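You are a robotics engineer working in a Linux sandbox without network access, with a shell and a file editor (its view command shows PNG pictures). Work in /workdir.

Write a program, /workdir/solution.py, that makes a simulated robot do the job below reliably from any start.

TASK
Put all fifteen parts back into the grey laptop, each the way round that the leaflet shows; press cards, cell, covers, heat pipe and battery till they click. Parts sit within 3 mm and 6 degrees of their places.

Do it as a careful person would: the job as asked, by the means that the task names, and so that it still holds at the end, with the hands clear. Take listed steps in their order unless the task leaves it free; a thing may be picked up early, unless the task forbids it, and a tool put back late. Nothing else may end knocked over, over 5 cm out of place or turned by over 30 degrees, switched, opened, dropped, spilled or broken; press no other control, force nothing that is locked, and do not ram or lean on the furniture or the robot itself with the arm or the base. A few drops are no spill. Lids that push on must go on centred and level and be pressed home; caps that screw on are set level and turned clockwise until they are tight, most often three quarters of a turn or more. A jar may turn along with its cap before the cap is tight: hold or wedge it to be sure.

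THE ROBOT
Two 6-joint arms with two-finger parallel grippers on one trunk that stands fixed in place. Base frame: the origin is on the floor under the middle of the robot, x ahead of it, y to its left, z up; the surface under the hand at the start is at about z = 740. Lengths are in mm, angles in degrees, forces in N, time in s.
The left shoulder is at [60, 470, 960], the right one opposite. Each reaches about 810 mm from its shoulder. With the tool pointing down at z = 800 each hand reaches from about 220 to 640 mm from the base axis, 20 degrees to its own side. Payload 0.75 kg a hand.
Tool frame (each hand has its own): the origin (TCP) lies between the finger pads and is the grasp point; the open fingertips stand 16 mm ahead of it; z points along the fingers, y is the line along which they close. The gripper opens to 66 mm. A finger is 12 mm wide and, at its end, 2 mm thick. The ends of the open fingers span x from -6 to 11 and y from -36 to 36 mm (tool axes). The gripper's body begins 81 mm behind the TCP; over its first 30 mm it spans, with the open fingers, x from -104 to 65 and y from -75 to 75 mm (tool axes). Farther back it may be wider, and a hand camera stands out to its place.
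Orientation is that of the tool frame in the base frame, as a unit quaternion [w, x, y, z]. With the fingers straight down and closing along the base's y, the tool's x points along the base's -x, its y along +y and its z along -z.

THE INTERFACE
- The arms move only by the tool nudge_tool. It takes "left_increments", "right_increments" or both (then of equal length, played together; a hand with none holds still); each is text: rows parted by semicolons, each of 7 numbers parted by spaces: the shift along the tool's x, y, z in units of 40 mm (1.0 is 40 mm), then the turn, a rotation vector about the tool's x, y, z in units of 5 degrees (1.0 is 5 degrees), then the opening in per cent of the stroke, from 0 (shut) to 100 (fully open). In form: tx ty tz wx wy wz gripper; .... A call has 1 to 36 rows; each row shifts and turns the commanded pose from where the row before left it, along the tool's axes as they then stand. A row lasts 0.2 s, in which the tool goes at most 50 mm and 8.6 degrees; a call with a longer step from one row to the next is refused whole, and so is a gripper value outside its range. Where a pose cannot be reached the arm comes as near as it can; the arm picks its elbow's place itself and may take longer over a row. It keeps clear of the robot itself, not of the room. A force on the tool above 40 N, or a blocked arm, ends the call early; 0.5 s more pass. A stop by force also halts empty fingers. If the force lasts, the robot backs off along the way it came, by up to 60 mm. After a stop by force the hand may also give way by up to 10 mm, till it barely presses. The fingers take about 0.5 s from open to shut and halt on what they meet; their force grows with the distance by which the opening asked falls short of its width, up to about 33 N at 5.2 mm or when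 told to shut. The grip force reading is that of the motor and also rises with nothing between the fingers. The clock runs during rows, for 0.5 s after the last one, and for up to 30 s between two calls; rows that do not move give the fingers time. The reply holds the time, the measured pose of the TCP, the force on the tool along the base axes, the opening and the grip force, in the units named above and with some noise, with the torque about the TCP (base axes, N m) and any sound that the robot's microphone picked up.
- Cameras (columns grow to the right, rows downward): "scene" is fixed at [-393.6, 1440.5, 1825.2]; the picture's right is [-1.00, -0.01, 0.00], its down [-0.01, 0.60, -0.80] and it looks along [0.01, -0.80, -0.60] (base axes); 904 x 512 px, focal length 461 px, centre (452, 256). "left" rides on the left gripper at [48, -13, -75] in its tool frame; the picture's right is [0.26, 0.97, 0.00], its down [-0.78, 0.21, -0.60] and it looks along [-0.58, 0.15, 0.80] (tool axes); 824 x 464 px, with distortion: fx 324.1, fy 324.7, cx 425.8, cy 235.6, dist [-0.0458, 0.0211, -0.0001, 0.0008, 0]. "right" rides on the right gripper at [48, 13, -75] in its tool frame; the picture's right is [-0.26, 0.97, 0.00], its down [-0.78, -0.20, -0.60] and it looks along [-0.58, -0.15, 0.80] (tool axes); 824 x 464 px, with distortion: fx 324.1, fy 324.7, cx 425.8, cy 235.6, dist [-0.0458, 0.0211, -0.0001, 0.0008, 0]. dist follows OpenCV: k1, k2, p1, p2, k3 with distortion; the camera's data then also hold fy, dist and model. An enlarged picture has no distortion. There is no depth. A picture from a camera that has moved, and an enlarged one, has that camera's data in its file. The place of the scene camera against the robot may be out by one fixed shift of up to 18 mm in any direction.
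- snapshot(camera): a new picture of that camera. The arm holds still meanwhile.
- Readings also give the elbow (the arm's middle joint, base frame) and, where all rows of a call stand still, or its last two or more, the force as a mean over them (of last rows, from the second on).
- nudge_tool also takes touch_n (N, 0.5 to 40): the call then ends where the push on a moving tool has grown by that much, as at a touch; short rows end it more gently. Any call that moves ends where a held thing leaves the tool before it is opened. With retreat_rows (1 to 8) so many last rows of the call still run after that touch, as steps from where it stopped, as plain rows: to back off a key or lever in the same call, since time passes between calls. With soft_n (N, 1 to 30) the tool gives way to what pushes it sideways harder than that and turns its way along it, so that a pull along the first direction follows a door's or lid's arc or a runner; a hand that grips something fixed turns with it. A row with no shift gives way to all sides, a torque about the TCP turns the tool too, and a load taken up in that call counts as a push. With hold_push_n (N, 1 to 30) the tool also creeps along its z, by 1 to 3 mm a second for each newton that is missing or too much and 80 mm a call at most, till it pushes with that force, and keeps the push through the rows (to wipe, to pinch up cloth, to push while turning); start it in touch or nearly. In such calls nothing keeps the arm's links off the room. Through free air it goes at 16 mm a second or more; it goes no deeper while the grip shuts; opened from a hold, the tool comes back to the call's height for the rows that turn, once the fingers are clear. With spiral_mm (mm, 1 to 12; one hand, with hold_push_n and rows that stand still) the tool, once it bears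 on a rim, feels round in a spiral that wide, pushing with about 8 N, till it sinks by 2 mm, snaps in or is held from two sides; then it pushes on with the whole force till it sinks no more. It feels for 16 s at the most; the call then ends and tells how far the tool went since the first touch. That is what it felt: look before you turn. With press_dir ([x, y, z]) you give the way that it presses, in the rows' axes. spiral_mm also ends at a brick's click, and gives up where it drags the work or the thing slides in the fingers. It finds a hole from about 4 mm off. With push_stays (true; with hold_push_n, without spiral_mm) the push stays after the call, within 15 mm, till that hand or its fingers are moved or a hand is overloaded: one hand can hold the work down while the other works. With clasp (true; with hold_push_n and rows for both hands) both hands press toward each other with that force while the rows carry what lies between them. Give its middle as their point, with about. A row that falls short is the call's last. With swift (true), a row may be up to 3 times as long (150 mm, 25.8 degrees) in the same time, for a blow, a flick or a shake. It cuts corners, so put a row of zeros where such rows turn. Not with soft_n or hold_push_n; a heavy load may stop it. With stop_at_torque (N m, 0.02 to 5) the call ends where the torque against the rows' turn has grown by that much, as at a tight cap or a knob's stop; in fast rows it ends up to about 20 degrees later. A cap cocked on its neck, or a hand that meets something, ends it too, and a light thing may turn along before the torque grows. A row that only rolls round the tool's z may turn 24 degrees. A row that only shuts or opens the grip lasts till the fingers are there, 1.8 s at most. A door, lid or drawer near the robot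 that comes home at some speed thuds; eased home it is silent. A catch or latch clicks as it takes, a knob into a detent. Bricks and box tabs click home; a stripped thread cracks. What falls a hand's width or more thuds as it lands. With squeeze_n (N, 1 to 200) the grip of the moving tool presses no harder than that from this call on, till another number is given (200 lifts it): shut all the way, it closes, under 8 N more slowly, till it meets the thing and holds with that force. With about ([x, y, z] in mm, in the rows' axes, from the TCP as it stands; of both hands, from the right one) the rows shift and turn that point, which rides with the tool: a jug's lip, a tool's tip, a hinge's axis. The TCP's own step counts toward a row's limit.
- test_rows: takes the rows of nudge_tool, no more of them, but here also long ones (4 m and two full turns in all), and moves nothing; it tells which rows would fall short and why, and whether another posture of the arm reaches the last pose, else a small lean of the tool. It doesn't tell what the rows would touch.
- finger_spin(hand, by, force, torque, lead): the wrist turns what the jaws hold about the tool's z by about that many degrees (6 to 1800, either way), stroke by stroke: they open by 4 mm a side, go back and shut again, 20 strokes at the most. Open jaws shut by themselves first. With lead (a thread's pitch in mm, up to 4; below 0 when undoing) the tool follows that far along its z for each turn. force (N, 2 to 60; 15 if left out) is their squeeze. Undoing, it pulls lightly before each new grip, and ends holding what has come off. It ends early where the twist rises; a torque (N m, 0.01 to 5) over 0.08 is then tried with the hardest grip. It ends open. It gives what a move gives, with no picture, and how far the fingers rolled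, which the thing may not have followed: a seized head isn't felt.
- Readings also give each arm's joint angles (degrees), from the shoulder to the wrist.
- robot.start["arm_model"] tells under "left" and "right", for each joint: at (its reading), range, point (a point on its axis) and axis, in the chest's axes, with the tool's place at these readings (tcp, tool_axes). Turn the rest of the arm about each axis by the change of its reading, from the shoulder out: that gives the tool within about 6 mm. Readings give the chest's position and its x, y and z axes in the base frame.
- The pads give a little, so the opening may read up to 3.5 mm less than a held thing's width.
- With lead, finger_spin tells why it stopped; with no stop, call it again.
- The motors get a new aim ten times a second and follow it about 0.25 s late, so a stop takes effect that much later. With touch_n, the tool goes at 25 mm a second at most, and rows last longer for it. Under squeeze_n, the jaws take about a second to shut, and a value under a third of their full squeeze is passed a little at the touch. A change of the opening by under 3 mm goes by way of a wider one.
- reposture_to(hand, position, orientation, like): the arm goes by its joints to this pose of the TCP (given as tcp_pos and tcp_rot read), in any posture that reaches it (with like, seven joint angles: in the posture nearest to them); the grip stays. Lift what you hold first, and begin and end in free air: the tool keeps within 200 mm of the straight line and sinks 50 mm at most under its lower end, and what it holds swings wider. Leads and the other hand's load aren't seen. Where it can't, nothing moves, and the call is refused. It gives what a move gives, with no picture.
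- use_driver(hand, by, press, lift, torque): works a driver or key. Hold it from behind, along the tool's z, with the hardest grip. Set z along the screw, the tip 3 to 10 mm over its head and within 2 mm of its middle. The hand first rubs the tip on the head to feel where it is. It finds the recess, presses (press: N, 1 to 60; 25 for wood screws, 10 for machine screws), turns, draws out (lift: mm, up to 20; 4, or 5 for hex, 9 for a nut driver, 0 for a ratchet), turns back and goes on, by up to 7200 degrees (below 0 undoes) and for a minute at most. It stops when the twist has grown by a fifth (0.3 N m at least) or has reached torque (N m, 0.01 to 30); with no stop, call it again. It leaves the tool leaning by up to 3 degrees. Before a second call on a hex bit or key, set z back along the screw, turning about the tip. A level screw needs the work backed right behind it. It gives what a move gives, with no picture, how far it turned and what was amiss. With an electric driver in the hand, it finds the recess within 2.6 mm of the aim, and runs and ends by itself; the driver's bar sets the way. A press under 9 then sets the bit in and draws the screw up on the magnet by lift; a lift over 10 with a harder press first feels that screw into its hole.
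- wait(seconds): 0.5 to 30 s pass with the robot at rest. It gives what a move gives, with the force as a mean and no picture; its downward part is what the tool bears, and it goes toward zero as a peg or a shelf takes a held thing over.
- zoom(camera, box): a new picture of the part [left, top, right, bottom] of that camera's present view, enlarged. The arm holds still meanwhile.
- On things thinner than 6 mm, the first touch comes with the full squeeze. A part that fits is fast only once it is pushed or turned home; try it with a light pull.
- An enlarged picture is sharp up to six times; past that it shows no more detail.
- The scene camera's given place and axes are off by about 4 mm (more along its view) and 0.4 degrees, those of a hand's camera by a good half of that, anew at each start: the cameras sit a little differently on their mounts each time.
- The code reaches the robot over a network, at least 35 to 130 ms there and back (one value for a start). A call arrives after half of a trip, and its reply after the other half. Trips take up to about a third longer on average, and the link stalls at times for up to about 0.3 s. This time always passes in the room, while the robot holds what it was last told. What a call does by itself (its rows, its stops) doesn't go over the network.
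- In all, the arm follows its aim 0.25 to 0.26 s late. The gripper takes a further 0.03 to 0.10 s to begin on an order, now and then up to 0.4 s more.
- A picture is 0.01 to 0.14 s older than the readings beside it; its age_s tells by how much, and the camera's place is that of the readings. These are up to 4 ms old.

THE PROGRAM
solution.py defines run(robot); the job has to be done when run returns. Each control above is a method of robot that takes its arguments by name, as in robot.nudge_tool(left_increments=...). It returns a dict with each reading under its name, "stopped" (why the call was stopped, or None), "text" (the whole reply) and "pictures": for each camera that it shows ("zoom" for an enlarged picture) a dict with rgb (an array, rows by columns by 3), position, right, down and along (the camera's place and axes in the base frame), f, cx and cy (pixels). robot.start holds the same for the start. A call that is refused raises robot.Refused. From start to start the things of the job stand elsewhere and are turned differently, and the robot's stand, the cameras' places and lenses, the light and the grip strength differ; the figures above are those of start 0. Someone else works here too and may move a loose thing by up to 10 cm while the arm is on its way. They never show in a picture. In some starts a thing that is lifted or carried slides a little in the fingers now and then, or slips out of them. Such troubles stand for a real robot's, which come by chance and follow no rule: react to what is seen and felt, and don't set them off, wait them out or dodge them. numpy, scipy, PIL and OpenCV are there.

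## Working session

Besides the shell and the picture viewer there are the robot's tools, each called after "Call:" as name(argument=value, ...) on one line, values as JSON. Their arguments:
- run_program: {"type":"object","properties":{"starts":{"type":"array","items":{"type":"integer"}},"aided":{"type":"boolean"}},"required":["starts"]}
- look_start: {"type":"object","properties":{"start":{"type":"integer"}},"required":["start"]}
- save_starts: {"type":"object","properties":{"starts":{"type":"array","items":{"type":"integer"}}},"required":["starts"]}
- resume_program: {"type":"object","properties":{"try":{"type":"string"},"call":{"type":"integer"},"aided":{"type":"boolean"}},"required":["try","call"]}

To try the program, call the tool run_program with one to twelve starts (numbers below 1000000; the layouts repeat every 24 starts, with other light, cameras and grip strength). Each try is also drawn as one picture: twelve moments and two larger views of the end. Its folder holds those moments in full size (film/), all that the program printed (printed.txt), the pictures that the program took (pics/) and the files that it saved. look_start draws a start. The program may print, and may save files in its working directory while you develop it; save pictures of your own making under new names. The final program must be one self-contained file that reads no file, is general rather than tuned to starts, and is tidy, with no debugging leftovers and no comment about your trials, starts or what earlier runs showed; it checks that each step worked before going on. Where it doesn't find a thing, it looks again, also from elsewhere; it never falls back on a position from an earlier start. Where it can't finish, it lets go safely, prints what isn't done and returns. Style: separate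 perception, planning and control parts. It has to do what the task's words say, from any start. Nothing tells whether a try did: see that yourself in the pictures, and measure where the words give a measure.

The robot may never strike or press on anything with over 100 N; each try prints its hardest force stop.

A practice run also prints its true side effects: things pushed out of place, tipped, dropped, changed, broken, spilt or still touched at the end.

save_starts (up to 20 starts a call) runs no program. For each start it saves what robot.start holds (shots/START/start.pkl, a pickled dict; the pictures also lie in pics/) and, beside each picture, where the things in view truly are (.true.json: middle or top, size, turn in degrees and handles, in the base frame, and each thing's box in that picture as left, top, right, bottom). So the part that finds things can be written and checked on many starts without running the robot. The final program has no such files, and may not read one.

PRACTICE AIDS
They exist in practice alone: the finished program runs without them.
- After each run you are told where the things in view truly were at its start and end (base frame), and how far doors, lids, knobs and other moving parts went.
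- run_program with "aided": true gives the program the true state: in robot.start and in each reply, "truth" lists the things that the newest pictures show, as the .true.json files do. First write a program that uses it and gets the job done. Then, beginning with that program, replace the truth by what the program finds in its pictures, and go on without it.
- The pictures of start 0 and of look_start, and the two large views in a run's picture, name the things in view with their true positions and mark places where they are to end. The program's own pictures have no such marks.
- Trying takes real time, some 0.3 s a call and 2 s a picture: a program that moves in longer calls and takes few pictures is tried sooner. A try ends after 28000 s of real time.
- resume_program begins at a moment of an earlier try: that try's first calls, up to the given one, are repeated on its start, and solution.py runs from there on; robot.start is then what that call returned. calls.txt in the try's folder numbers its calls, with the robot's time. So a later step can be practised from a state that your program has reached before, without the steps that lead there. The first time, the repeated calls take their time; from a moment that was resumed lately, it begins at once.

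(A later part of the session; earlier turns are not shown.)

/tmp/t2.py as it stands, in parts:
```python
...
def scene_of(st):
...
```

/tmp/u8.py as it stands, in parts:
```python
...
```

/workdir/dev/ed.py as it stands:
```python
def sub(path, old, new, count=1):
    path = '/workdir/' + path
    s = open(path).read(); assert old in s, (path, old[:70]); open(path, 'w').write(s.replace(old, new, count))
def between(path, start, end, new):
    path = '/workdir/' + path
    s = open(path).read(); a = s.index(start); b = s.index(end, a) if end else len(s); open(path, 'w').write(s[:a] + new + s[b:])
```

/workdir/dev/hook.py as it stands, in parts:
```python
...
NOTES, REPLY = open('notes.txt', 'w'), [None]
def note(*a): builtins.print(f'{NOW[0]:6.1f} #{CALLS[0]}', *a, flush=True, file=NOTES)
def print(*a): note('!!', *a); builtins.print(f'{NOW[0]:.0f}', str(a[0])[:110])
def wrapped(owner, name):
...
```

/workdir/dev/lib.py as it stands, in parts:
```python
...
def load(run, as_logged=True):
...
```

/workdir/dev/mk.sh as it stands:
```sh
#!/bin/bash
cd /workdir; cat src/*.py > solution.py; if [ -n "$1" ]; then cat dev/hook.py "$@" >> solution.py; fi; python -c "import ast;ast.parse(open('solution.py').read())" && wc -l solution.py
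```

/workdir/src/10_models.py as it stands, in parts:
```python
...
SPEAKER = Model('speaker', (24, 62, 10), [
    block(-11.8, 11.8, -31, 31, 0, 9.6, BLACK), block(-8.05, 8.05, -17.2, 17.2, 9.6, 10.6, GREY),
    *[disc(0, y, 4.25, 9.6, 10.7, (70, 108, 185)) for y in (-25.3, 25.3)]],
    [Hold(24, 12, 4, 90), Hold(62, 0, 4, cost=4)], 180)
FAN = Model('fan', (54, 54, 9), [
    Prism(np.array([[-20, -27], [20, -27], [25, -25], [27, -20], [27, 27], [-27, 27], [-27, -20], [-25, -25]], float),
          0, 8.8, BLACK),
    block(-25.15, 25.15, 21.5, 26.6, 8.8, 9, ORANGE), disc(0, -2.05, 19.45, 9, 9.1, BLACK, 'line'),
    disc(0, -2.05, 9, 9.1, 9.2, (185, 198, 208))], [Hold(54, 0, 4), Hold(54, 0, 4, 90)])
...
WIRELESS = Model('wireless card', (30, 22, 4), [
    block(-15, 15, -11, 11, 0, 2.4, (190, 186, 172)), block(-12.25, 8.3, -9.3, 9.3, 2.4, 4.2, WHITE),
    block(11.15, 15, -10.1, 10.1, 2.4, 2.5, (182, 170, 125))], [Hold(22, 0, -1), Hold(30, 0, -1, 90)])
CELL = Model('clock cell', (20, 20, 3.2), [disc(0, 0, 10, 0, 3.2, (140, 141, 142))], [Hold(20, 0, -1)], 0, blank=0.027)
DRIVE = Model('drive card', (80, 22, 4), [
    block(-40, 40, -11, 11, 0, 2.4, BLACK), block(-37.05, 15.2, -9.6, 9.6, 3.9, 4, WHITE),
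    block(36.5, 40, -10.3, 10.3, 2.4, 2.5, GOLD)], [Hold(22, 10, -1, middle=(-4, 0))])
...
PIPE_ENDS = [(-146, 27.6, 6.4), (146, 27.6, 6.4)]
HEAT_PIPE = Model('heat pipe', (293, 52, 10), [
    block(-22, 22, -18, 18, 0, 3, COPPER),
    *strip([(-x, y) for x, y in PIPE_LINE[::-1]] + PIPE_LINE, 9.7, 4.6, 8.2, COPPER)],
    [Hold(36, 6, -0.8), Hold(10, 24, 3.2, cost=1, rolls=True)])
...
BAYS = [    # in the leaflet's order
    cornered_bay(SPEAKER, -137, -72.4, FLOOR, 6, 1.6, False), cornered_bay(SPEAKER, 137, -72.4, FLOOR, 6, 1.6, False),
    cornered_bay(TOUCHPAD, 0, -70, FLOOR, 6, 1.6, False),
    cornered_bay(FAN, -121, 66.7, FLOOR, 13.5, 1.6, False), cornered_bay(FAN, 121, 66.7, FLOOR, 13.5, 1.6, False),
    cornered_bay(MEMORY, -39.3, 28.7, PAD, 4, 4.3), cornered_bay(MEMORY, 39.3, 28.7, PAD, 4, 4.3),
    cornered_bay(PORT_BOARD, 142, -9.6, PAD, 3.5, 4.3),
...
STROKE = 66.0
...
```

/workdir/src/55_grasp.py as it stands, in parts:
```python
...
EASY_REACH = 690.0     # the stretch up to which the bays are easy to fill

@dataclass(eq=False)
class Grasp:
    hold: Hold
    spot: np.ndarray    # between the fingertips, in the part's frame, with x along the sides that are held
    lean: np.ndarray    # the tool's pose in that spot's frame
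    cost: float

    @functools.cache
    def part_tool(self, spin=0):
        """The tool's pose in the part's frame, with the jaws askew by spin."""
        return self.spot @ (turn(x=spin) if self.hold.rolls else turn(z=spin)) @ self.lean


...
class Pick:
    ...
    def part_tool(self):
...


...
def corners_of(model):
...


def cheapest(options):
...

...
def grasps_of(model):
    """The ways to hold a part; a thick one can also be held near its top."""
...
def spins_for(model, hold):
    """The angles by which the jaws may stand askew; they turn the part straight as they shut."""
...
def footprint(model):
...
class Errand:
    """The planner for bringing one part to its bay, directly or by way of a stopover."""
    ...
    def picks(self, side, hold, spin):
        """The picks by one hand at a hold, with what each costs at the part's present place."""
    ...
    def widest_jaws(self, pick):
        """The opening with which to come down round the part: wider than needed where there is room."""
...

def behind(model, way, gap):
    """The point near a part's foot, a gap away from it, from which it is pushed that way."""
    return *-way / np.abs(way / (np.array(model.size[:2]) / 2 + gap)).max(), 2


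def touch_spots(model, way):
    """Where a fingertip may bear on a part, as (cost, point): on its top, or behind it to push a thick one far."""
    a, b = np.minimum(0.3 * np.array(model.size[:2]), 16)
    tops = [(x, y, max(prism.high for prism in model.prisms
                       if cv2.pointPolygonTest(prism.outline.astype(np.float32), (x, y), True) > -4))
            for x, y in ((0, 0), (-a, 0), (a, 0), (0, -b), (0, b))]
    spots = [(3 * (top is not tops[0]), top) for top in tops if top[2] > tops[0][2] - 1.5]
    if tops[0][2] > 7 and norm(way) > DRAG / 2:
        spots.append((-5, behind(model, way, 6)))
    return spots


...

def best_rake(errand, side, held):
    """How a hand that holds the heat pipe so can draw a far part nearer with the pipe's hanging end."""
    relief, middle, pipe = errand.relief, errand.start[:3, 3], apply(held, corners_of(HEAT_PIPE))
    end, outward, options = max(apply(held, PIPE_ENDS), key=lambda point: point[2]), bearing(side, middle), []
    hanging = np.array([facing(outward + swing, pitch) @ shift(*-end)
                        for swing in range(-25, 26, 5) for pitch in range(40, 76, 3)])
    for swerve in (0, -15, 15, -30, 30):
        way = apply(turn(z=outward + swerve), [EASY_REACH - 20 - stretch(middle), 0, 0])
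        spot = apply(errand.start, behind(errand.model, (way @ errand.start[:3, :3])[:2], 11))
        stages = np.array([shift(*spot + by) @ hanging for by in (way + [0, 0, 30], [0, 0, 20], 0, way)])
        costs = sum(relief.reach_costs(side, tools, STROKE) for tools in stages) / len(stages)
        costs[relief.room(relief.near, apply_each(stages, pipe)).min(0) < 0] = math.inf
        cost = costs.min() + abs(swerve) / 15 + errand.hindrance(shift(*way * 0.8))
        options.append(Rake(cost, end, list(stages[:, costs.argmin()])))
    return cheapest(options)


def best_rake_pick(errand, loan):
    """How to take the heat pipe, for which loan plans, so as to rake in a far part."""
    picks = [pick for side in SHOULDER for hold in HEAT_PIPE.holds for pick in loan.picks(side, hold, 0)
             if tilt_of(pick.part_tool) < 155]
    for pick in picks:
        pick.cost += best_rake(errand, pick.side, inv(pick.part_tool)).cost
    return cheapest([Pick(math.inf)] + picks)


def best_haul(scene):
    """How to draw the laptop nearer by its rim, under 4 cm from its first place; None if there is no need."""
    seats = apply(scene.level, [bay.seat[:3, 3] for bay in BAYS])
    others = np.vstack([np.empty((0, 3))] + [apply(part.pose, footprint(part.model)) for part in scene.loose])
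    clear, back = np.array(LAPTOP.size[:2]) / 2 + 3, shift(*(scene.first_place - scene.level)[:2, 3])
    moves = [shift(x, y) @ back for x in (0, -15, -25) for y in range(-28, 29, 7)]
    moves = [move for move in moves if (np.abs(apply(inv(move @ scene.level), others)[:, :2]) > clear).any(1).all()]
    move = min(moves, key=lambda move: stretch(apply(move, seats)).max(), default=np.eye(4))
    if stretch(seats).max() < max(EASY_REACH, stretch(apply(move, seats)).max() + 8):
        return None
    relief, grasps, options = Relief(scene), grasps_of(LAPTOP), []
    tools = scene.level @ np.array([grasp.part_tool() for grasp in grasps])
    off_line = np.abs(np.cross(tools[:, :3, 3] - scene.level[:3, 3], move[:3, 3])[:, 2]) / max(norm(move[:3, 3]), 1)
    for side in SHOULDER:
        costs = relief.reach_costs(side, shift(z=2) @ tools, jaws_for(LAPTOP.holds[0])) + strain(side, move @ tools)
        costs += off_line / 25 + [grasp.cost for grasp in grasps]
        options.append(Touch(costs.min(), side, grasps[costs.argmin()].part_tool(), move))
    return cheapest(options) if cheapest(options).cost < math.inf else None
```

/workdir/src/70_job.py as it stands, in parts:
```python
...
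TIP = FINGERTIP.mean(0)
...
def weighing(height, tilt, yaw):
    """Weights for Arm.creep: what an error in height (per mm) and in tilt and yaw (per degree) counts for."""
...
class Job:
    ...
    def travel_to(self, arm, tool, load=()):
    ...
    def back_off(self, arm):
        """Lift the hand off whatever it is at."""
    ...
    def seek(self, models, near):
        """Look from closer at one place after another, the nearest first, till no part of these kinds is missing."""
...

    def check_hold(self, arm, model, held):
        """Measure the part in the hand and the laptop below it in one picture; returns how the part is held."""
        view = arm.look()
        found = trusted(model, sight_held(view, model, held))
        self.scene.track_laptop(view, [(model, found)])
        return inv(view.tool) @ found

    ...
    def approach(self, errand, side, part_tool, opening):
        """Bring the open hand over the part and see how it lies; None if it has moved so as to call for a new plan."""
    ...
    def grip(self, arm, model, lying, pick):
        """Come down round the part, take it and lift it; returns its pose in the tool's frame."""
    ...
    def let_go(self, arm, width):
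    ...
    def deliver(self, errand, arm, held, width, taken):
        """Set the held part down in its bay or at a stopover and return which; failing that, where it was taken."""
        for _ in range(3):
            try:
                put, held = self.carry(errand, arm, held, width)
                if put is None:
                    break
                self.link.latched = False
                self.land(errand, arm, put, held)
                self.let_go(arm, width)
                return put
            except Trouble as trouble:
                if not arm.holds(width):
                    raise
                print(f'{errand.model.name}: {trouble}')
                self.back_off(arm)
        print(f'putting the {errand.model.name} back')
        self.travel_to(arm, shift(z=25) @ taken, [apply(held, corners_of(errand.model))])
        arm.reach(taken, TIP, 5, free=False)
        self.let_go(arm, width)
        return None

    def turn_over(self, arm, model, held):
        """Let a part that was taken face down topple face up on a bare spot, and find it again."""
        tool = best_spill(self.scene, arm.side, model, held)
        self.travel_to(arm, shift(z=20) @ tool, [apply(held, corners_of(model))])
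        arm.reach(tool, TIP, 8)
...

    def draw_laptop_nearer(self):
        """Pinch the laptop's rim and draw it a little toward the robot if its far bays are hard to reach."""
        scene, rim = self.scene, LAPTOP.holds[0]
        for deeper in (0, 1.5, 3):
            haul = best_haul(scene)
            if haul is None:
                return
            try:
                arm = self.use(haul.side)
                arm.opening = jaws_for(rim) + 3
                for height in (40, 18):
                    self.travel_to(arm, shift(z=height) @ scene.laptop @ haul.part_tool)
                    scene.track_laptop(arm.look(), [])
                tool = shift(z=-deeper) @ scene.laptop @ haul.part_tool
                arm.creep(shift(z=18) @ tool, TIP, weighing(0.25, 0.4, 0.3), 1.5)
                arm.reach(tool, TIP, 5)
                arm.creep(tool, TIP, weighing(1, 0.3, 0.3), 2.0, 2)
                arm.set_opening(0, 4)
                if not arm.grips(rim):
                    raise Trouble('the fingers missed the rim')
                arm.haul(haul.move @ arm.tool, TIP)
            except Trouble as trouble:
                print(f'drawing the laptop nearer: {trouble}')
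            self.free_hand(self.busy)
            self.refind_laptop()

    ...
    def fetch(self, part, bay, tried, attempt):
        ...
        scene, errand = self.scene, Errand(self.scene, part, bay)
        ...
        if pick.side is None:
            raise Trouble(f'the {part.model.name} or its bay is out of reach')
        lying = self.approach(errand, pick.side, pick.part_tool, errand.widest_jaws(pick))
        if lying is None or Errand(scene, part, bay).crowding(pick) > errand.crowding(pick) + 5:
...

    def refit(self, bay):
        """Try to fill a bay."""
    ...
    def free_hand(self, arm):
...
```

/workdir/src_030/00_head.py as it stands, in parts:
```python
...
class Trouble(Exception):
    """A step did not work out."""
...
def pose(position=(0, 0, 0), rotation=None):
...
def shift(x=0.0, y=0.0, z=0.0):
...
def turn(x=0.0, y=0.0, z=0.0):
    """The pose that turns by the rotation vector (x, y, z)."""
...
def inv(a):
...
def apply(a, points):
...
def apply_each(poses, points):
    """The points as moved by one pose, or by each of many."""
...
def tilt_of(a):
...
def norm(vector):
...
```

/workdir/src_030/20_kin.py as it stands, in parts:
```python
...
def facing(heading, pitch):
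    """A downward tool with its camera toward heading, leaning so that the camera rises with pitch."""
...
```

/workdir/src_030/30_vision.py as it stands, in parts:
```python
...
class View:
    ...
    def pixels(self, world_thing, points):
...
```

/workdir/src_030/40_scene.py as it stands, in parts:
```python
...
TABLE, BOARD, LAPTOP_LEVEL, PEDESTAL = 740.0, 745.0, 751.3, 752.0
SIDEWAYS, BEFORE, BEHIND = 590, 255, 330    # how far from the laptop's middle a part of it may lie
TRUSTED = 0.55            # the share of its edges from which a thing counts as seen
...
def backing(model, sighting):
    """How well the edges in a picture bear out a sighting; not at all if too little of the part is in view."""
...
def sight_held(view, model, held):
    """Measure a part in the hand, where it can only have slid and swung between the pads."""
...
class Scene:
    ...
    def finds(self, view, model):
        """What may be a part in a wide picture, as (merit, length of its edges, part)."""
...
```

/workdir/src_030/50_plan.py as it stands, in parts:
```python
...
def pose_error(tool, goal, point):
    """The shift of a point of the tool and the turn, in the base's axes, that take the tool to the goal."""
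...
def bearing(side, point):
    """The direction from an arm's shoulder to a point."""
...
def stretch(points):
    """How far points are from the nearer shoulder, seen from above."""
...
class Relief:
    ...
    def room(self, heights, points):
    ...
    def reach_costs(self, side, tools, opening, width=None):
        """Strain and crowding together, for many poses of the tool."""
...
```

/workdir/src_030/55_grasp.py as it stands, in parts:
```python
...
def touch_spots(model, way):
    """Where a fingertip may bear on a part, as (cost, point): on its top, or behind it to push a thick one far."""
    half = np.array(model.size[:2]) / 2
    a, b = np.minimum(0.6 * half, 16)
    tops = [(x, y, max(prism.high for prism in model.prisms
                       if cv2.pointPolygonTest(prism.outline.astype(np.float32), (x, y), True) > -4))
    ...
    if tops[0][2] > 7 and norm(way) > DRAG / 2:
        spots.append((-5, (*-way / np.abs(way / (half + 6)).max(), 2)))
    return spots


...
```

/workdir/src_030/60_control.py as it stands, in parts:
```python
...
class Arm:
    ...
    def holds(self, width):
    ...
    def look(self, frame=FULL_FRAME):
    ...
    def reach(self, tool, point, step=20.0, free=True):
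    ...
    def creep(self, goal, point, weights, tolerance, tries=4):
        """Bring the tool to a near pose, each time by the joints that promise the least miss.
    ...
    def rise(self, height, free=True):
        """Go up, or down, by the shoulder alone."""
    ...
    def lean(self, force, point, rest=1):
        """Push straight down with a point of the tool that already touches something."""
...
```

```bash
cd /workdir && export OMP_NUM_THREADS=1 && cp src_030/55_grasp.py src/55_grasp.py && python - <<'E'
exec(open('/workdir/dev/ed.py').read())
G = 'src/55_grasp.py'; J = 'src/70_job.py'
sub(G, '''def touch_spots(model, way):
''', '''def behind(model, way, gap):
    """The point near a part's foot, a gap away from it, from which it is pushed that way."""
    return *-way / np.abs(way / (np.array(model.size[:2]) / 2 + gap)).max(), 2


def touch_spots(model, way):
''')
sub(G, '''    half = np.array(model.size[:2]) / 2
    a, b = np.minimum(0.6 * half, 16)
''', '''    a, b = np.minimum(0.3 * np.array(model.size[:2]), 16)
''')
sub(G, "spots.append((-5, (*-way / np.abs(way / (half + 6)).max(), 2)))", "spots.append((-5, behind(model, way, 6)))")
sub(G, '''@functools.cache
def leans():
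''', '''@dataclass
class Rake:
    cost: float
    end: np.ndarray     # the end of the heat pipe that does the work, in the tool's frame
    tools: np.ndarray   # the tool's poses: over where the stroke ends, over where it begins, at its start and end


@functools.cache
def leans():
''')
sub(G, '''def best_haul(scene):
''', '''def best_rake(errand, side, held):
    """How a hand that holds the heat pipe so can draw a far part nearer with the pipe's hanging end."""
    relief, middle, pipe = errand.relief, errand.start[:3, 3], apply(held, corners_of(HEAT_PIPE))
    end, outward, options = max(apply(held, PIPE_ENDS), key=lambda point: point[2]), bearing(side, middle), []
    hanging = np.array([facing(outward + swing, pitch) @ shift(*-end)
                        for swing in range(-25, 26, 5) for pitch in range(40, 76, 3)])
    for swerve in (0, -15, 15, -30, 30):
        way = apply(turn(z=outward + swerve), [EASY_REACH - 20 - stretch(middle), 0, 0])
        spot = apply(errand.start, behind(errand.model, (way @ errand.start[:3, :3])[:2], 11))
        stages = np.array([shift(*spot + by) @ hanging for by in (way + [0, 0, 30], [0, 0, 20], 0, way)])
        costs = abs(swerve) / 15 + np.mean([relief.reach_costs(side, tools, STROKE) for tools in stages], axis=0)
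        costs[relief.room(relief.near, apply_each(stages, pipe)).min(0) < 0] = math.inf
        options.append(Rake(costs.min(), end, stages[:, costs.argmin()]))
    return cheapest(options)


def best_rake_pick(errand, loan):
    """How to take the heat pipe, whose errand is loan, so as to rake in a far part: well aslant."""
    return cheapest([Pick(math.inf)] + [
        replace(pick, cost=pick.cost + best_rake(errand, side, inv(pick.part_tool)).cost)
        for side in SHOULDER for hold in HEAT_PIPE.holds for pick in loan.picks(side, hold, 0)
        if tilt_of(pick.part_tool) < 155])


def best_haul(scene):
''')
sub(J, '''        print(f'putting the {errand.model.name} back')
        self.travel_to(arm, shift(z=25) @ taken, [apply(held, corners_of(errand.model))])
        arm.reach(taken, TIP, 5, free=False)
        self.let_go(arm, width)
        return None
''', '''        print(f'putting the {errand.model.name} back')
        self.put_back(arm, errand.model, held, width, taken)
        return None

    def put_back(self, arm, model, held, width, tool):
        self.travel_to(arm, shift(z=25) @ tool, [apply(held, corners_of(model))])
        arm.creep(shift(z=25) @ tool, TIP, weighing(0.25, 0.6, 0.6), 1.5)
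        arm.reach(tool, TIP, 5, free=False)
        self.let_go(arm, width)
''')
sub(J, '''    def draw_laptop_nearer(self):
''', '''    def rake(self, errand, arm, held):
        """Draw a far part nearer with the end of the heat pipe in the hand."""
        stroke = best_rake(errand, arm.side, held)
        if stroke.cost == math.inf:
            raise Trouble('the heat pipe does not reach it')
        before, over, start, end = stroke.tools
        self.travel_to(arm, before, [apply(held, corners_of(HEAT_PIPE))])
        arm.reach(over, stroke.end, 10)
        arm.creep(over, stroke.end, weighing(0.5, 0.1, 0.1), 2.0)
        arm.reach(start, stroke.end, 5)
        arm.creep(start, stroke.end, weighing(1.5, 0.1, 0.1), 3.0, 2)
        for share in (0.25, 0.5, 0.75, 1):
            arm.reach(start + share * (end - start), stroke.end, 6, free=False)
        arm.rise(30)

    def borrow_pipe(self, errand):
        """Take up the heat pipe, rake in with it a part that no hand reaches, and put the pipe back."""
        scene, part = self.scene, errand.part
        pipe = next((other for other in scene.loose if other.model is HEAT_PIPE and other is not part), None)
        loan = pipe and stretch(part.pose[:3, 3]) > EASY_REACH and Errand(scene, pipe, errand.bay)
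        if not loan or (pick := best_rake_pick(errand, loan)).cost == math.inf:
            raise Trouble(f'the {part.model.name} or its bay is out of reach')
        lying = self.approach(loan, pick.side, pick.part_tool, loan.widest_jaws(pick))
        if lying is None:
            return
        arm, width = self.busy, pick.grasp.hold.width
        held = self.grip(arm, HEAT_PIPE, lying, pick)
        scene.loose.remove(pipe)
        try:
            self.rake(errand, arm, held)
        except Trouble as trouble:
            if not arm.holds(width):
                raise
            print(f'raking in the {part.model.name}: {trouble}')
            self.back_off(arm)
        self.travel_to(arm, shift(z=30) @ lying @ inv(held), [apply(held, corners_of(HEAT_PIPE))])
        view = arm.look()
        held = inv(view.tool) @ sight_held(view, HEAT_PIPE, held).pose
        self.put_back(arm, HEAT_PIPE, held, width, lying @ inv(held))
        scene.loose = [other for other in scene.loose if other is not part] + [pipe]
        self.seek([part.model.kind], part.pose[:3, 3])

    def draw_laptop_nearer(self):
''')
sub(J, '''            raise Trouble(f'the {part.model.name} or its bay is out of reach')
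        lying = self.approach(errand, pick''', '''            return self.borrow_pipe(errand)
        lying = self.approach(errand, pick''')
E
sed -n 64,124p dev/hook.py | cut -c1-250
```

```text
def _(old, self, tried):
    p = old(self, tried)
    if p.side: note('PICK', self.model.name, self.part.pose[:3, 3].round(), p.side, f'cost {p.cost:.1f} pitch {np.degrees(np.arcsin(p.grasp.part_tool()[2, 0])):.0f} spin {p.spin} width {p.grasp.hold.width} at', apply(p.grasp.part_tool(), TIP).round(0
    return p
@wrapped(Job, 'grip')
def _(old, self, arm, model, lying, pick):
    r = old(self, arm, model, lying, pick); note(f'  held gap {arm.gap}', 'tip in part', apply(inv(r), FINGERTIP).round(1).tolist(), 'turn', rotvec(r @ pick.grasp.part_tool()).round(1)); return r
LAND = [None, None]
@wrapped(Job, 'land')
def _(old, self, errand, arm, put, held):
    standing = put.standing; note('  land at', standing[:3, 3], round(tilt_of(standing)), f'standoff {errand.standoff(standing @ inv(held), arm.gap + 1):.1f}'); LAND[:] = standing, held
    try: old(self, errand, arm, put, held)
    finally: LAND[0] = None
    e = inv(self.scene.laptop @ standing) @ arm.tool @ LAND[1]; note('  landed', e[:3, 3], rotvec(e), 'latched' * self.link.latched)
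@wrapped(Job, 'check_hold')
def _(old, self, arm, model, held):
    r = LAND[1] = old(self, arm, model, held)
    if LAND[0] is not None: e = inv(self.scene.laptop @ LAND[0]) @ arm.tool @ r; note('    off', e[:3, 3], rotvec(e))
    return r
@wrapped(Arm, 'lean')
def _(old, self, force, point, *a):
    old(self, force, point, *a); note('    lean', force, apply(inv(JOB[0].scene.laptop) @ self.tool, point), REPLY[0][self.side + '_ft_force'])
@wrapped(Job, 'inspect')
def _(old, self, view, part):
    lying = inv(self.scene.level) @ part.pose; r = old(self, view, part); note('  LIES', part.model.name, (inv(lying) @ r)[:3, 3], rotvec(inv(lying) @ r), 'latched' * self.link.latched); return r
@wrapped(G, 'find_leaflet')
def _(old, views, laptop):
    r = old(views, laptop); note('leaflet', (inv(laptop) @ r)[:2, 3]); return r
@wrapped(Arm, 'stroke')
def _(old, self, move, force, point):
    b = self.tool; old(self, move, force, point); note('  STROKE', self.side, move, 'went', pose_error(b, self.tool, point), REPLY[0][self.side + '_ft_force'])
@wrapped(Arm, 'haul')
def _(old, self, goal, point):
    b, c = self.tool, CALLS[0]
    try: old(self, goal, point)
    finally: note('  HAUL', self.side, CALLS[0] - c, pose_error(b, goal, point), 'went', pose_error(b, self.tool, point), 'gap', self.gap)
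@wrapped(Job, 'refind_laptop')
def _(old, self, *a):
    b = self.scene.laptop; r = old(self, *a); note('  refound laptop', r, self.scene.laptop[:3, 3] - b[:3, 3], f'{yaw_of(inv(b) @ self.scene.laptop):.1f}'); return r
@wrapped(G, 'best_spill')
def _(old, scene, side, model, held):
    r = old(scene, side, model, held); note('  SPILL', model.name, side, 'at', apply(r @ held, np.zeros(3)).round(), f'tilt {tilt_of(r @ held):.0f} pitch {np.degrees(np.arcsin(r[2, 0])):.0f}', inverse(side, r).round()); return r
@wrapped(G, 'right_face')
def _(old, view, model, lying):
    r = old(view, model, lying)
    if sys._getframe(2).f_code.co_name == 'identify' and (not r or model.upright): note('    face', view.number, model.name, r, f'{markings(view, model.prisms[0], lying):.3f}')
    return r
@wrapped(Job, 'draw_laptop_nearer')
def _(old, self): STATES.append(state(self)); note('== haul state', len(STATES) - 1, 'boards', [(inv(self.scene.level) @ p.pose)[:2, 3].round() for p in self.scene.boards]); old(self)
@wrapped(Job, 'refit')
def _(old, self, bay):
    if bay in self.scene.seated: return
    STATES.append(state(self)); TAG[0] = BAYS.index(bay); note('== bay', TAG[0], bay.model.name, 'state', len(STATES) - 1); old(self, bay)
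    note('== done' if bay in self.scene.seated else '== FAILED', TAG[0])
@wrapped(Job, '__init__')
def _(old, self, robot): JOB[:] = [self]; old(self, robot)
def dump(**extra): pickle.dump(dict(views=LOG, seen=SEEN, moves=MOVES, states=STATES, **extra), open('log.pkl', 'wb'))
def state(job):
    s = job.scene
    return dict(calls=CALLS[0], bay=len(STATES), arms={k: {n: v for n, v in a.__dict__.items() if n != 'link'} for k, a in job.arms.items()},
                busy=job.busy and job.busy.side, laptop=s.laptop, leaflet=s.leaflet, first_place=s.first_place, stands=[(p.model.name, p.pose) for p in s.stands], boards=[(BOARDS.index(p.model), p.pose) for p in s.boards], loose=[(p.model.name, p.pos
```

```bash
cd /workdir && export OMP_NUM_THREADS=1 && cat >> dev/hook.py <<'E'
@wrapped(Job, 'rake')
def _(old, self, errand, arm, held):
    r = G['best_rake'](errand, arm.side, held); note('RAKE', errand.model.name, arm.side, errand.start[:3, 3], stretch(errand.start[:3, 3]).round(), f'cost {r.cost:.1f}', apply_each(r.tools, r.end[None])[:, 0].round().tolist())
    reach = arm.reach
    def logged(tool, point, *a, **k):
        reach(tool, point, *a, **k); note('    rake at', apply(arm.tool, point).round(1), 'miss', pose_error(arm.tool, tool, point).round(1), REPLY[0][arm.side + '_ft_force'])
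        if G.get('RAKE_PICTURES'): sight_held(arm.look(), HEAT_PIPE, held)
    arm.reach = logged
    try: old(self, errand, arm, held)
    finally: del arm.reach
E
cat > dev/rake.py <<'E'
RAKE_PICTURES = True
def outward_rake(errand, side, held):
    relief, middle, pipe = errand.relief, errand.start[:3, 3], apply(held, corners_of(HEAT_PIPE))
    end, outward, options = max(apply(held, PIPE_ENDS), key=lambda point: point[2]), bearing(side, middle), [Rake(math.inf, None, None)]
    hanging = np.array([facing(outward + swing, pitch) @ shift(*-end) for swing in range(-25, 26, 10) for pitch in range(40, 76, 3)])
    for swerve, far in itertools.product((0, -15, 15, -30, 30), (785, 770, 755)):
        way = apply(turn(z=outward + swerve), [(far + 10 - stretch(middle)) / math.cos(math.radians(swerve)), 0, 0])
        foot = apply(errand.start, footprint(errand.model) * 0.8); u, v, _ = apply(inv(errand.laptop), middle + way)
        if v > BEHIND - 5 or abs(u) > 560 or relief.room(relief.heights, np.vstack([foot + s * way for s in (0.3, 0.6, 1)])) < -1: continue
        spot = apply(errand.start, behind(errand.model, (way @ errand.start[:3, :3])[:2], 11))
        stages = np.array([shift(*spot + by) @ hanging for by in ([0, 0, 40], [0, 0, 20], 0, way)])
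        costs = abs(swerve) / 15 + (785 - far) / 3 + np.mean([relief.reach_costs(side, tools, STROKE) for tools in stages], axis=0)
        costs[relief.room(relief.near, apply_each(stages, pipe)).min(0) < 0] = math.inf
        options.append(Rake(costs.min(), end, stages[:, costs.argmin()]))
    return cheapest(options)
def refit_all(self):
    scene = self.scene; x, y = scene.first_place[:2, 3]
    natural = any(math.hypot(x - a, y - b) < 20 for a, b in ((547, 30), (547, -20))) or any(p.model is FAN and math.hypot(p.pose[0, 3] - 714, p.pose[1, 3] - 381) < 15 for p in scene.loose)
    for part in [] if natural else sorted((p for p in scene.loose if p.model in (FAN, SPEAKER) and stretch(p.pose[:3, 3]) > 590), key=lambda p: -stretch(p.pose[:3, 3])):
        keep = best_rake, EASY_REACH; G['best_rake'], G['EASY_REACH'] = outward_rake, 0
        try:
            self.borrow_pipe(Errand(scene, part, BAYS[0 if part.model is SPEAKER else 3]))
            print(f'pushed out: {[(p.model.name, int(stretch(p.pose[:3, 3]))) for p in scene.loose if p.model is part.model]}'); break
        except Trouble as t: print(f'push: {t}'); self.free_hand(self.busy)
        finally: G['best_rake'], G['EASY_REACH'] = keep
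    for k in (0, 1, 2, 3, 4, 13): self.refit(BAYS[k])
    del BAYS[14], BAYS[5:13]
Job.refit_all = refit_all
E
dev/mk.sh dev/rake.py; cat > /tmp/u9.py <<'E'
__name__ = 'x'; exec(open('/tmp/t2.py').read()); G = globals(); exec(open('/workdir/dev/rake.py').read())
runs = {int(r.split('start')[1].split('/')[0]) % 24: r for r in sorted(glob.glob('/workdir/runs/02[0145]_start*/log.pkl'))}
for lay in sorted(runs):
    L = pickle.load(open(runs[lay], 'rb')); s = scene_of(L['states'][1]); out = []
    for p in s.loose:
        if p.model in (FAN, SPEAKER) and stretch(p.pose[:3, 3]) > 590:
            E = Errand(s, p, BAYS[0]); side = 'left' if p.pose[1, 3] > 0 else 'right'
            r = cheapest([outward_rake(E, side, inv(g.part_tool())) for g in grasps_of(HEAT_PIPE) if g.hold.rolls and abs(tilt_of(g.lean) - 148) < .1 and abs(g.spot[0, 3]) < 1])
            if r.cost < 1e9: out.append((p.model.name, int(stretch(p.pose[:3, 3])), round(float(r.cost), 1)))
    if out: print(lay, out)
E
python /tmp/u9.py
```

```text
2336 solution.py
```

```bash
cd /workdir && export OMP_NUM_THREADS=1 && cat > /tmp/u10.py <<'E'
__name__ = 'x'; exec(open('/tmp/t2.py').read()); G = globals(); exec(open('/workdir/dev/rake.py').read())
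L = pickle.load(open('/workdir/runs/020_start76/log.pkl', 'rb')); s = scene_of(L['states'][0])
p = max((p for p in s.loose if p.model is SPEAKER), key=lambda p: p.pose[0, 3]); print(p.pose[:3, 3]); E = Errand(s, p, BAYS[0])
print([(round(180 - tilt_of(g.lean)), g.spot[0, 3], round(float(outward_rake(E, 'left', inv(g.part_tool())).cost), 1)) for g in grasps_of(HEAT_PIPE) if g.hold.rolls and tilt_of(g.lean) < 155 and abs(g.spot[0, 3]) != 12 and g.lean[0, 0] > 0])
E
python /tmp/u10.py | sed 's/np.float64//g'
```

```text
[744.77 457.04 740.  ]
[(33, (-24.0), 0.1), (33, (-24.0), 0.1), (33, (0.0), 0.0), (33, (0.0), 0.0), (33, (24.0), 0.0), (33, (24.0), 0.0), (27, (-24.0), 0.1), (27, (-24.0), 0.1), (27, (0.0), 0.0), (27, (0.0), 0.0), (27, (24.0), 0.0), (27, (24.0), 0.0), (27, (-24.0), inf), (27, (-24.0), inf), (27, (0.0), inf), (27, (0.0), inf), (27, (24.0), inf), (27, (24.0), inf), (32, (-24.0), inf), (32, (-24.0), inf), (32, (0.0), inf), (32, (0.0), inf), (32, (24.0), inf), (32, (24.0), inf), (35, (-24.0), inf), (35, (-24.0), inf), (35, (0.0), inf), (35, (0.0), inf), (35, (24.0), inf), (35, (24.0), inf), (38, (-24.0), inf), (38, (-24.0), inf), (38, (0.0), inf), (38, (0.0), inf), (38, (24.0), inf), (38, (24.0), inf)]
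```

```bash
cd /workdir && export OMP_NUM_THREADS=1 && python - <<'E'
exec(open('/workdir/dev/ed.py').read())
G = 'src/55_grasp.py'
sub(G, """facing(outward + swing, pitch) @ shift(*-end)
                        for swing in range(-25, 26, 5) for""", """facing(outward + swing, -pitch) @ shift(*-end)
                        for swing in range(156, 205, 6) for""")
sub(G, "        if tilt_of(pick.part_tool) < 155])", "        if pick.part_tool[2, 0] > 0.4])")
sub('dev/rake.py', "facing(outward + swing, pitch) @ shift(*-end) for swing in range(-25, 26, 10)", "facing(outward + swing, -pitch) @ shift(*-end) for swing in range(156, 205, 12)")
E
python /tmp/u8.py | grep -v "^    "; sed -i 's/L\[.states.\]\[1\]/L["states"][0]/; s/^    if out: print(lay, out)/    loan = Errand(s, s.parts(HEAT_PIPE)[0], BAYS[13]); print(lay, out, [round(float(min([99] + [k.cost for h in HEAT_PIPE.holds for k in loan.picks(side, h, 0) if k.part_tool[2, 0] > 0.5])), 1) for side in SHOULDER])/' /tmp/u9.py; python /tmp/u9.py
```

```text
025_start108 753.0 4.1s 2.0243407601574734 left
  pick 10 [20.56  0.    5.47] 27 [ 63.34  57.34  59.68 -12.09  87.37 -24.26] 1.7339058280580602
  cost 0.09519597352751555
020_start95 779.0 2.3s 3.315481759872079 left
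  pick 10 [-7.9   0.    6.07] 35 [ 45.45  39.52 101.58  64.19  26.1   80.27] 1.9878206826240716
  cost 1.3276610772480075
020_start77 788.0 2.2s 2.641260279343013 left
  pick 10 [-20.12   0.     5.85] 32 [ 46.77  37.2  104.91  59.32  24.52  85.41] 2.012831447892771
  cost 0.5051040843475257
020_start95 788.0 2.2s inf None
0 [] [99.0, 4.6]
1 [('fan', 663, 1.0)] [1.8, 1.9]
2 [('fan', 629, 0.0), ('speaker', 691, 7.0)] [1.5, 2.0]
3 [('fan', 660, 1.0), ('speaker', 628, 6.0)] [1.5, 2.6]
4 [('fan', 602, 1.0), ('speaker', 599, 0.0), ('speaker', 684, 0.0)] [1.5, 1.5]
5 [('speaker', 710, 0.0)] [1.6, 1.5]
6 [] [4.0, 5.1]
7 [] [3.4, 99.0]
8 [('speaker', 696, 0.0)] [1.8, 1.6]
9 [('speaker', 651, 7.0)] [2.3, 1.7]
10 [] [2.2, 1.5]
11 [] [4.1, 3.2]
12 [] [1.7, 1.5]
13 [('fan', 630, 1.0), ('speaker', 603, 0.0)] [1.5, 1.8]
14 [('fan', 640, 0.0)] [1.5, 1.8]
15 [('fan', 594, 2.0), ('speaker', 631, 11.0)] [1.7, 1.5]
16 [] [99.0, 6.1]
17 [] [2.0, 2.0]
18 [('fan', 700, 11.0)] [3.8, 5.3]
19 [] [2.5, 1.5]
20 [] [4.8, 5.0]
21 [('fan', 663, 1.0)] [1.5, 1.8]
22 [] [6.6, 5.3]
23 [('fan', 716, 0.0), ('speaker', 708, 10.0)] [1.5, 1.5]
```

```bash
cd /workdir && export OMP_NUM_THREADS=1 && python - <<'E'
exec(open('/workdir/dev/ed.py').read())
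G = 'src/55_grasp.py'; J = 'src/70_job.py'
between(G, 'def best_rake_pick(errand, loan):', 'def best_haul(scene):', '''def best_rake_pick(errand, loan):
    """How to take the heat pipe, whose errand is loan, so as to rake in a far part: well aslant."""
    side = min(SHOULDER, key=lambda side: norm(errand.start[:3, 3] - SHOULDER[side]))
    picks = [pick for hold in HEAT_PIPE.holds for spin in spins_for(HEAT_PIPE, hold)
             for pick in loan.picks(side, hold, spin) if pick.grasp.lean[2, 0] > 0.3]
    return cheapest([Pick(math.inf)] + [
        replace(pick, cost=pick.cost + best_rake(errand, side, inv(pick.grasp.part_tool())).cost)
        for pick in sorted(picks, key=lambda pick: pick.cost)[:60]])


''')
sub(J, '''        self.travel_to(arm, shift(z=30) @ lying @ inv(held), [apply(held, corners_of(HEAT_PIPE))])
        view = arm.look()
        held = inv(view.tool) @ sight_held(view, HEAT_PIPE, held).pose
        self.put_back(arm, HEAT_PIPE, held, width, lying @ inv(held))
''', '''        held = self.measure_hold(arm, HEAT_PIPE, held)
        self.put_back(arm, HEAT_PIPE, held, width, lying @ pick.part_tool @ inv(held @ pick.grasp.part_tool()))
''')
sub(J, '''        view = arm.look()
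        seen = sight_held(view, model, held)
        return inv(view.tool) @ seen.pose if backing(model, seen) > TRUSTED else held
''', '''        return self.measure_hold(arm, model, held)
''')
sub(J, '''    def check_hold(self, arm, model, held):
''', '''    def measure_hold(self, arm, model, held):
        """How a part is held, as far as a picture tells."""
        view = arm.look()
        seen = sight_held(view, model, held)
        return inv(view.tool) @ seen.pose if backing(model, seen) > TRUSTED else held

    def check_hold(self, arm, model, held):
''')
sub('src/40_scene.py', '590, 255, 330', '590, 255, 370')
E
python /tmp/u8.py | grep -v "^    "; sed -i 's/for k in loan.picks(side, h, 0) if k.part_tool\[2, 0\] > 0.5/for sp in spins_for(HEAT_PIPE, h) for k in loan.picks(side, h, sp) if k.grasp.lean[2, 0] > 0.4/' /tmp/u9.py; python /tmp/u9.py | tr '\n' ';'; cat > /tmp/u11.py <<'E'
__name__ = 'x'; exec(open('/tmp/t2.py').read())
import collections
top = collections.defaultdict(list)
for run in ('020_start77', '025_start110', '025_start111', '024_start142', '021_start94'):
    V, _, L = load(run); s = scene_of(L['states'][0]); s.loose = []
    ks = [k for k, l in enumerate(L['views']) if l['lens'][0, 0] > 450 and any(0 < p[0] < 824 and 0 < p[1] < 464 for p in V[k].pixels(s.first_place, np.array([[-370, 350, 0], [400, 350, 0]])))]
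    for k in ks[:7]:
        for m in (FAN, SPEAKER, CELL, WIRELESS, DRIVE):
            for value, _, p in s.finds(V[k], m):
                u, v, _ = apply(inv(s.first_place), p.pose[:3, 3])
                if v > 325: top[m.name].append((round(float(value), 2), int(u), int(v)))
for m in top: print(m, sorted(top[m])[::-1][:4])
E
echo; timeout 400 python /tmp/u11.py
```

```text
025_start108 753.0 1.8s 2.0243407601574734 left
  pick 10 [20.56  0.    5.47] 27 [ 63.34  57.34  59.68 -12.09  87.37 -24.26] 1.7339058280580602
  cost 0.09519597352751555
020_start95 779.0 1.8s 3.2995752061416384 left
  pick 10 [-21.2    0.     4.99] 21 [ 48.31  39.16  95.42  26.27  31.95 118.4 ] 1.5355587206200436
  cost 1.7640164855215947
020_start77 788.0 1.6s 2.641260279343013 left
  pick 10 [-20.12   0.     5.85] 32 [ 46.77  37.2  104.91  59.32  24.52  85.41] 2.012831447892771
  cost 0.5051040843475257
020_start95 788.0 1.6s inf None
0 [('fan', 656, 10.0), ('speaker', 625, 10.0)] [5.6, 4.2];1 [('fan', 663, 0.0)] [1.2, 1.4];2 [('fan', 629, 0.0), ('speaker', 691, 7.0)] [1.2, 1.5];3 [('fan', 660, 1.0), ('speaker', 628, 1.0)] [1.2, 1.8];4 [('fan', 602, 1.0), ('speaker', 599, 0.0), ('speaker', 684, 0.0)] [1.2, 1.2];5 [('speaker', 710, 0.0)] [1.2, 1.2];6 [('speaker', 599, 11.0)] [3.8, 4.4];7 [] [3.4, 8.0];8 [('speaker', 696, 0.0)] [1.2, 1.3];9 [('speaker', 651, 2.0), ('speaker', 616, 2.1)] [1.6, 1.2];10 [] [1.8, 1.2];11 [] [3.3, 2.9];12 [('fan', 657, 0.0)] [1.2, 1.2];13 [('fan', 630, 1.0), ('speaker', 603, 0.0)] [1.2, 1.7];14 [('fan', 640, 0.0)] [1.2, 1.3];15 [('fan', 594, 2.0), ('speaker', 631, 1.0)] [1.2, 1.2];16 [('fan', 676, 6.0)] [6.8, 5.8];17 [] [1.3, 1.7];18 [('fan', 700, 0.0)] [3.8, 4.7];19 [] [1.8, 1.2];20 [] [4.3, 4.4];21 [('fan', 663, 1.0)] [1.3, 1.2];22 [('fan', 632, 12.0)] [5.8, 5.2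];23 [('fan', 716, 0.0), ('speaker', 708, 10.0)] [1.2, 1.2];
fan [(-0.14, -359, 338), (-0.16, -357, 333), (-0.18, -356, 340), (-0.26, -351, 337)]
speaker [(0.13, -359, 350), (-0.01, -233, 340), (-0.03, -410, 359), (-0.1, 408, 369)]
clock cell [(0.17, 382, 367), (-0.35, 123, 376), (-0.36, 123, 409), (-0.39, 220, 326)]
wireless card [(-0.43, -145, 413), (-0.46, 121, 377), (-0.46, -111, 325), (-0.49, -176, 347)]
drive card [(-0.01, 365, 330), (-0.15, -409, 357), (-0.19, 405, 362), (-0.76, -89, 359)]
```

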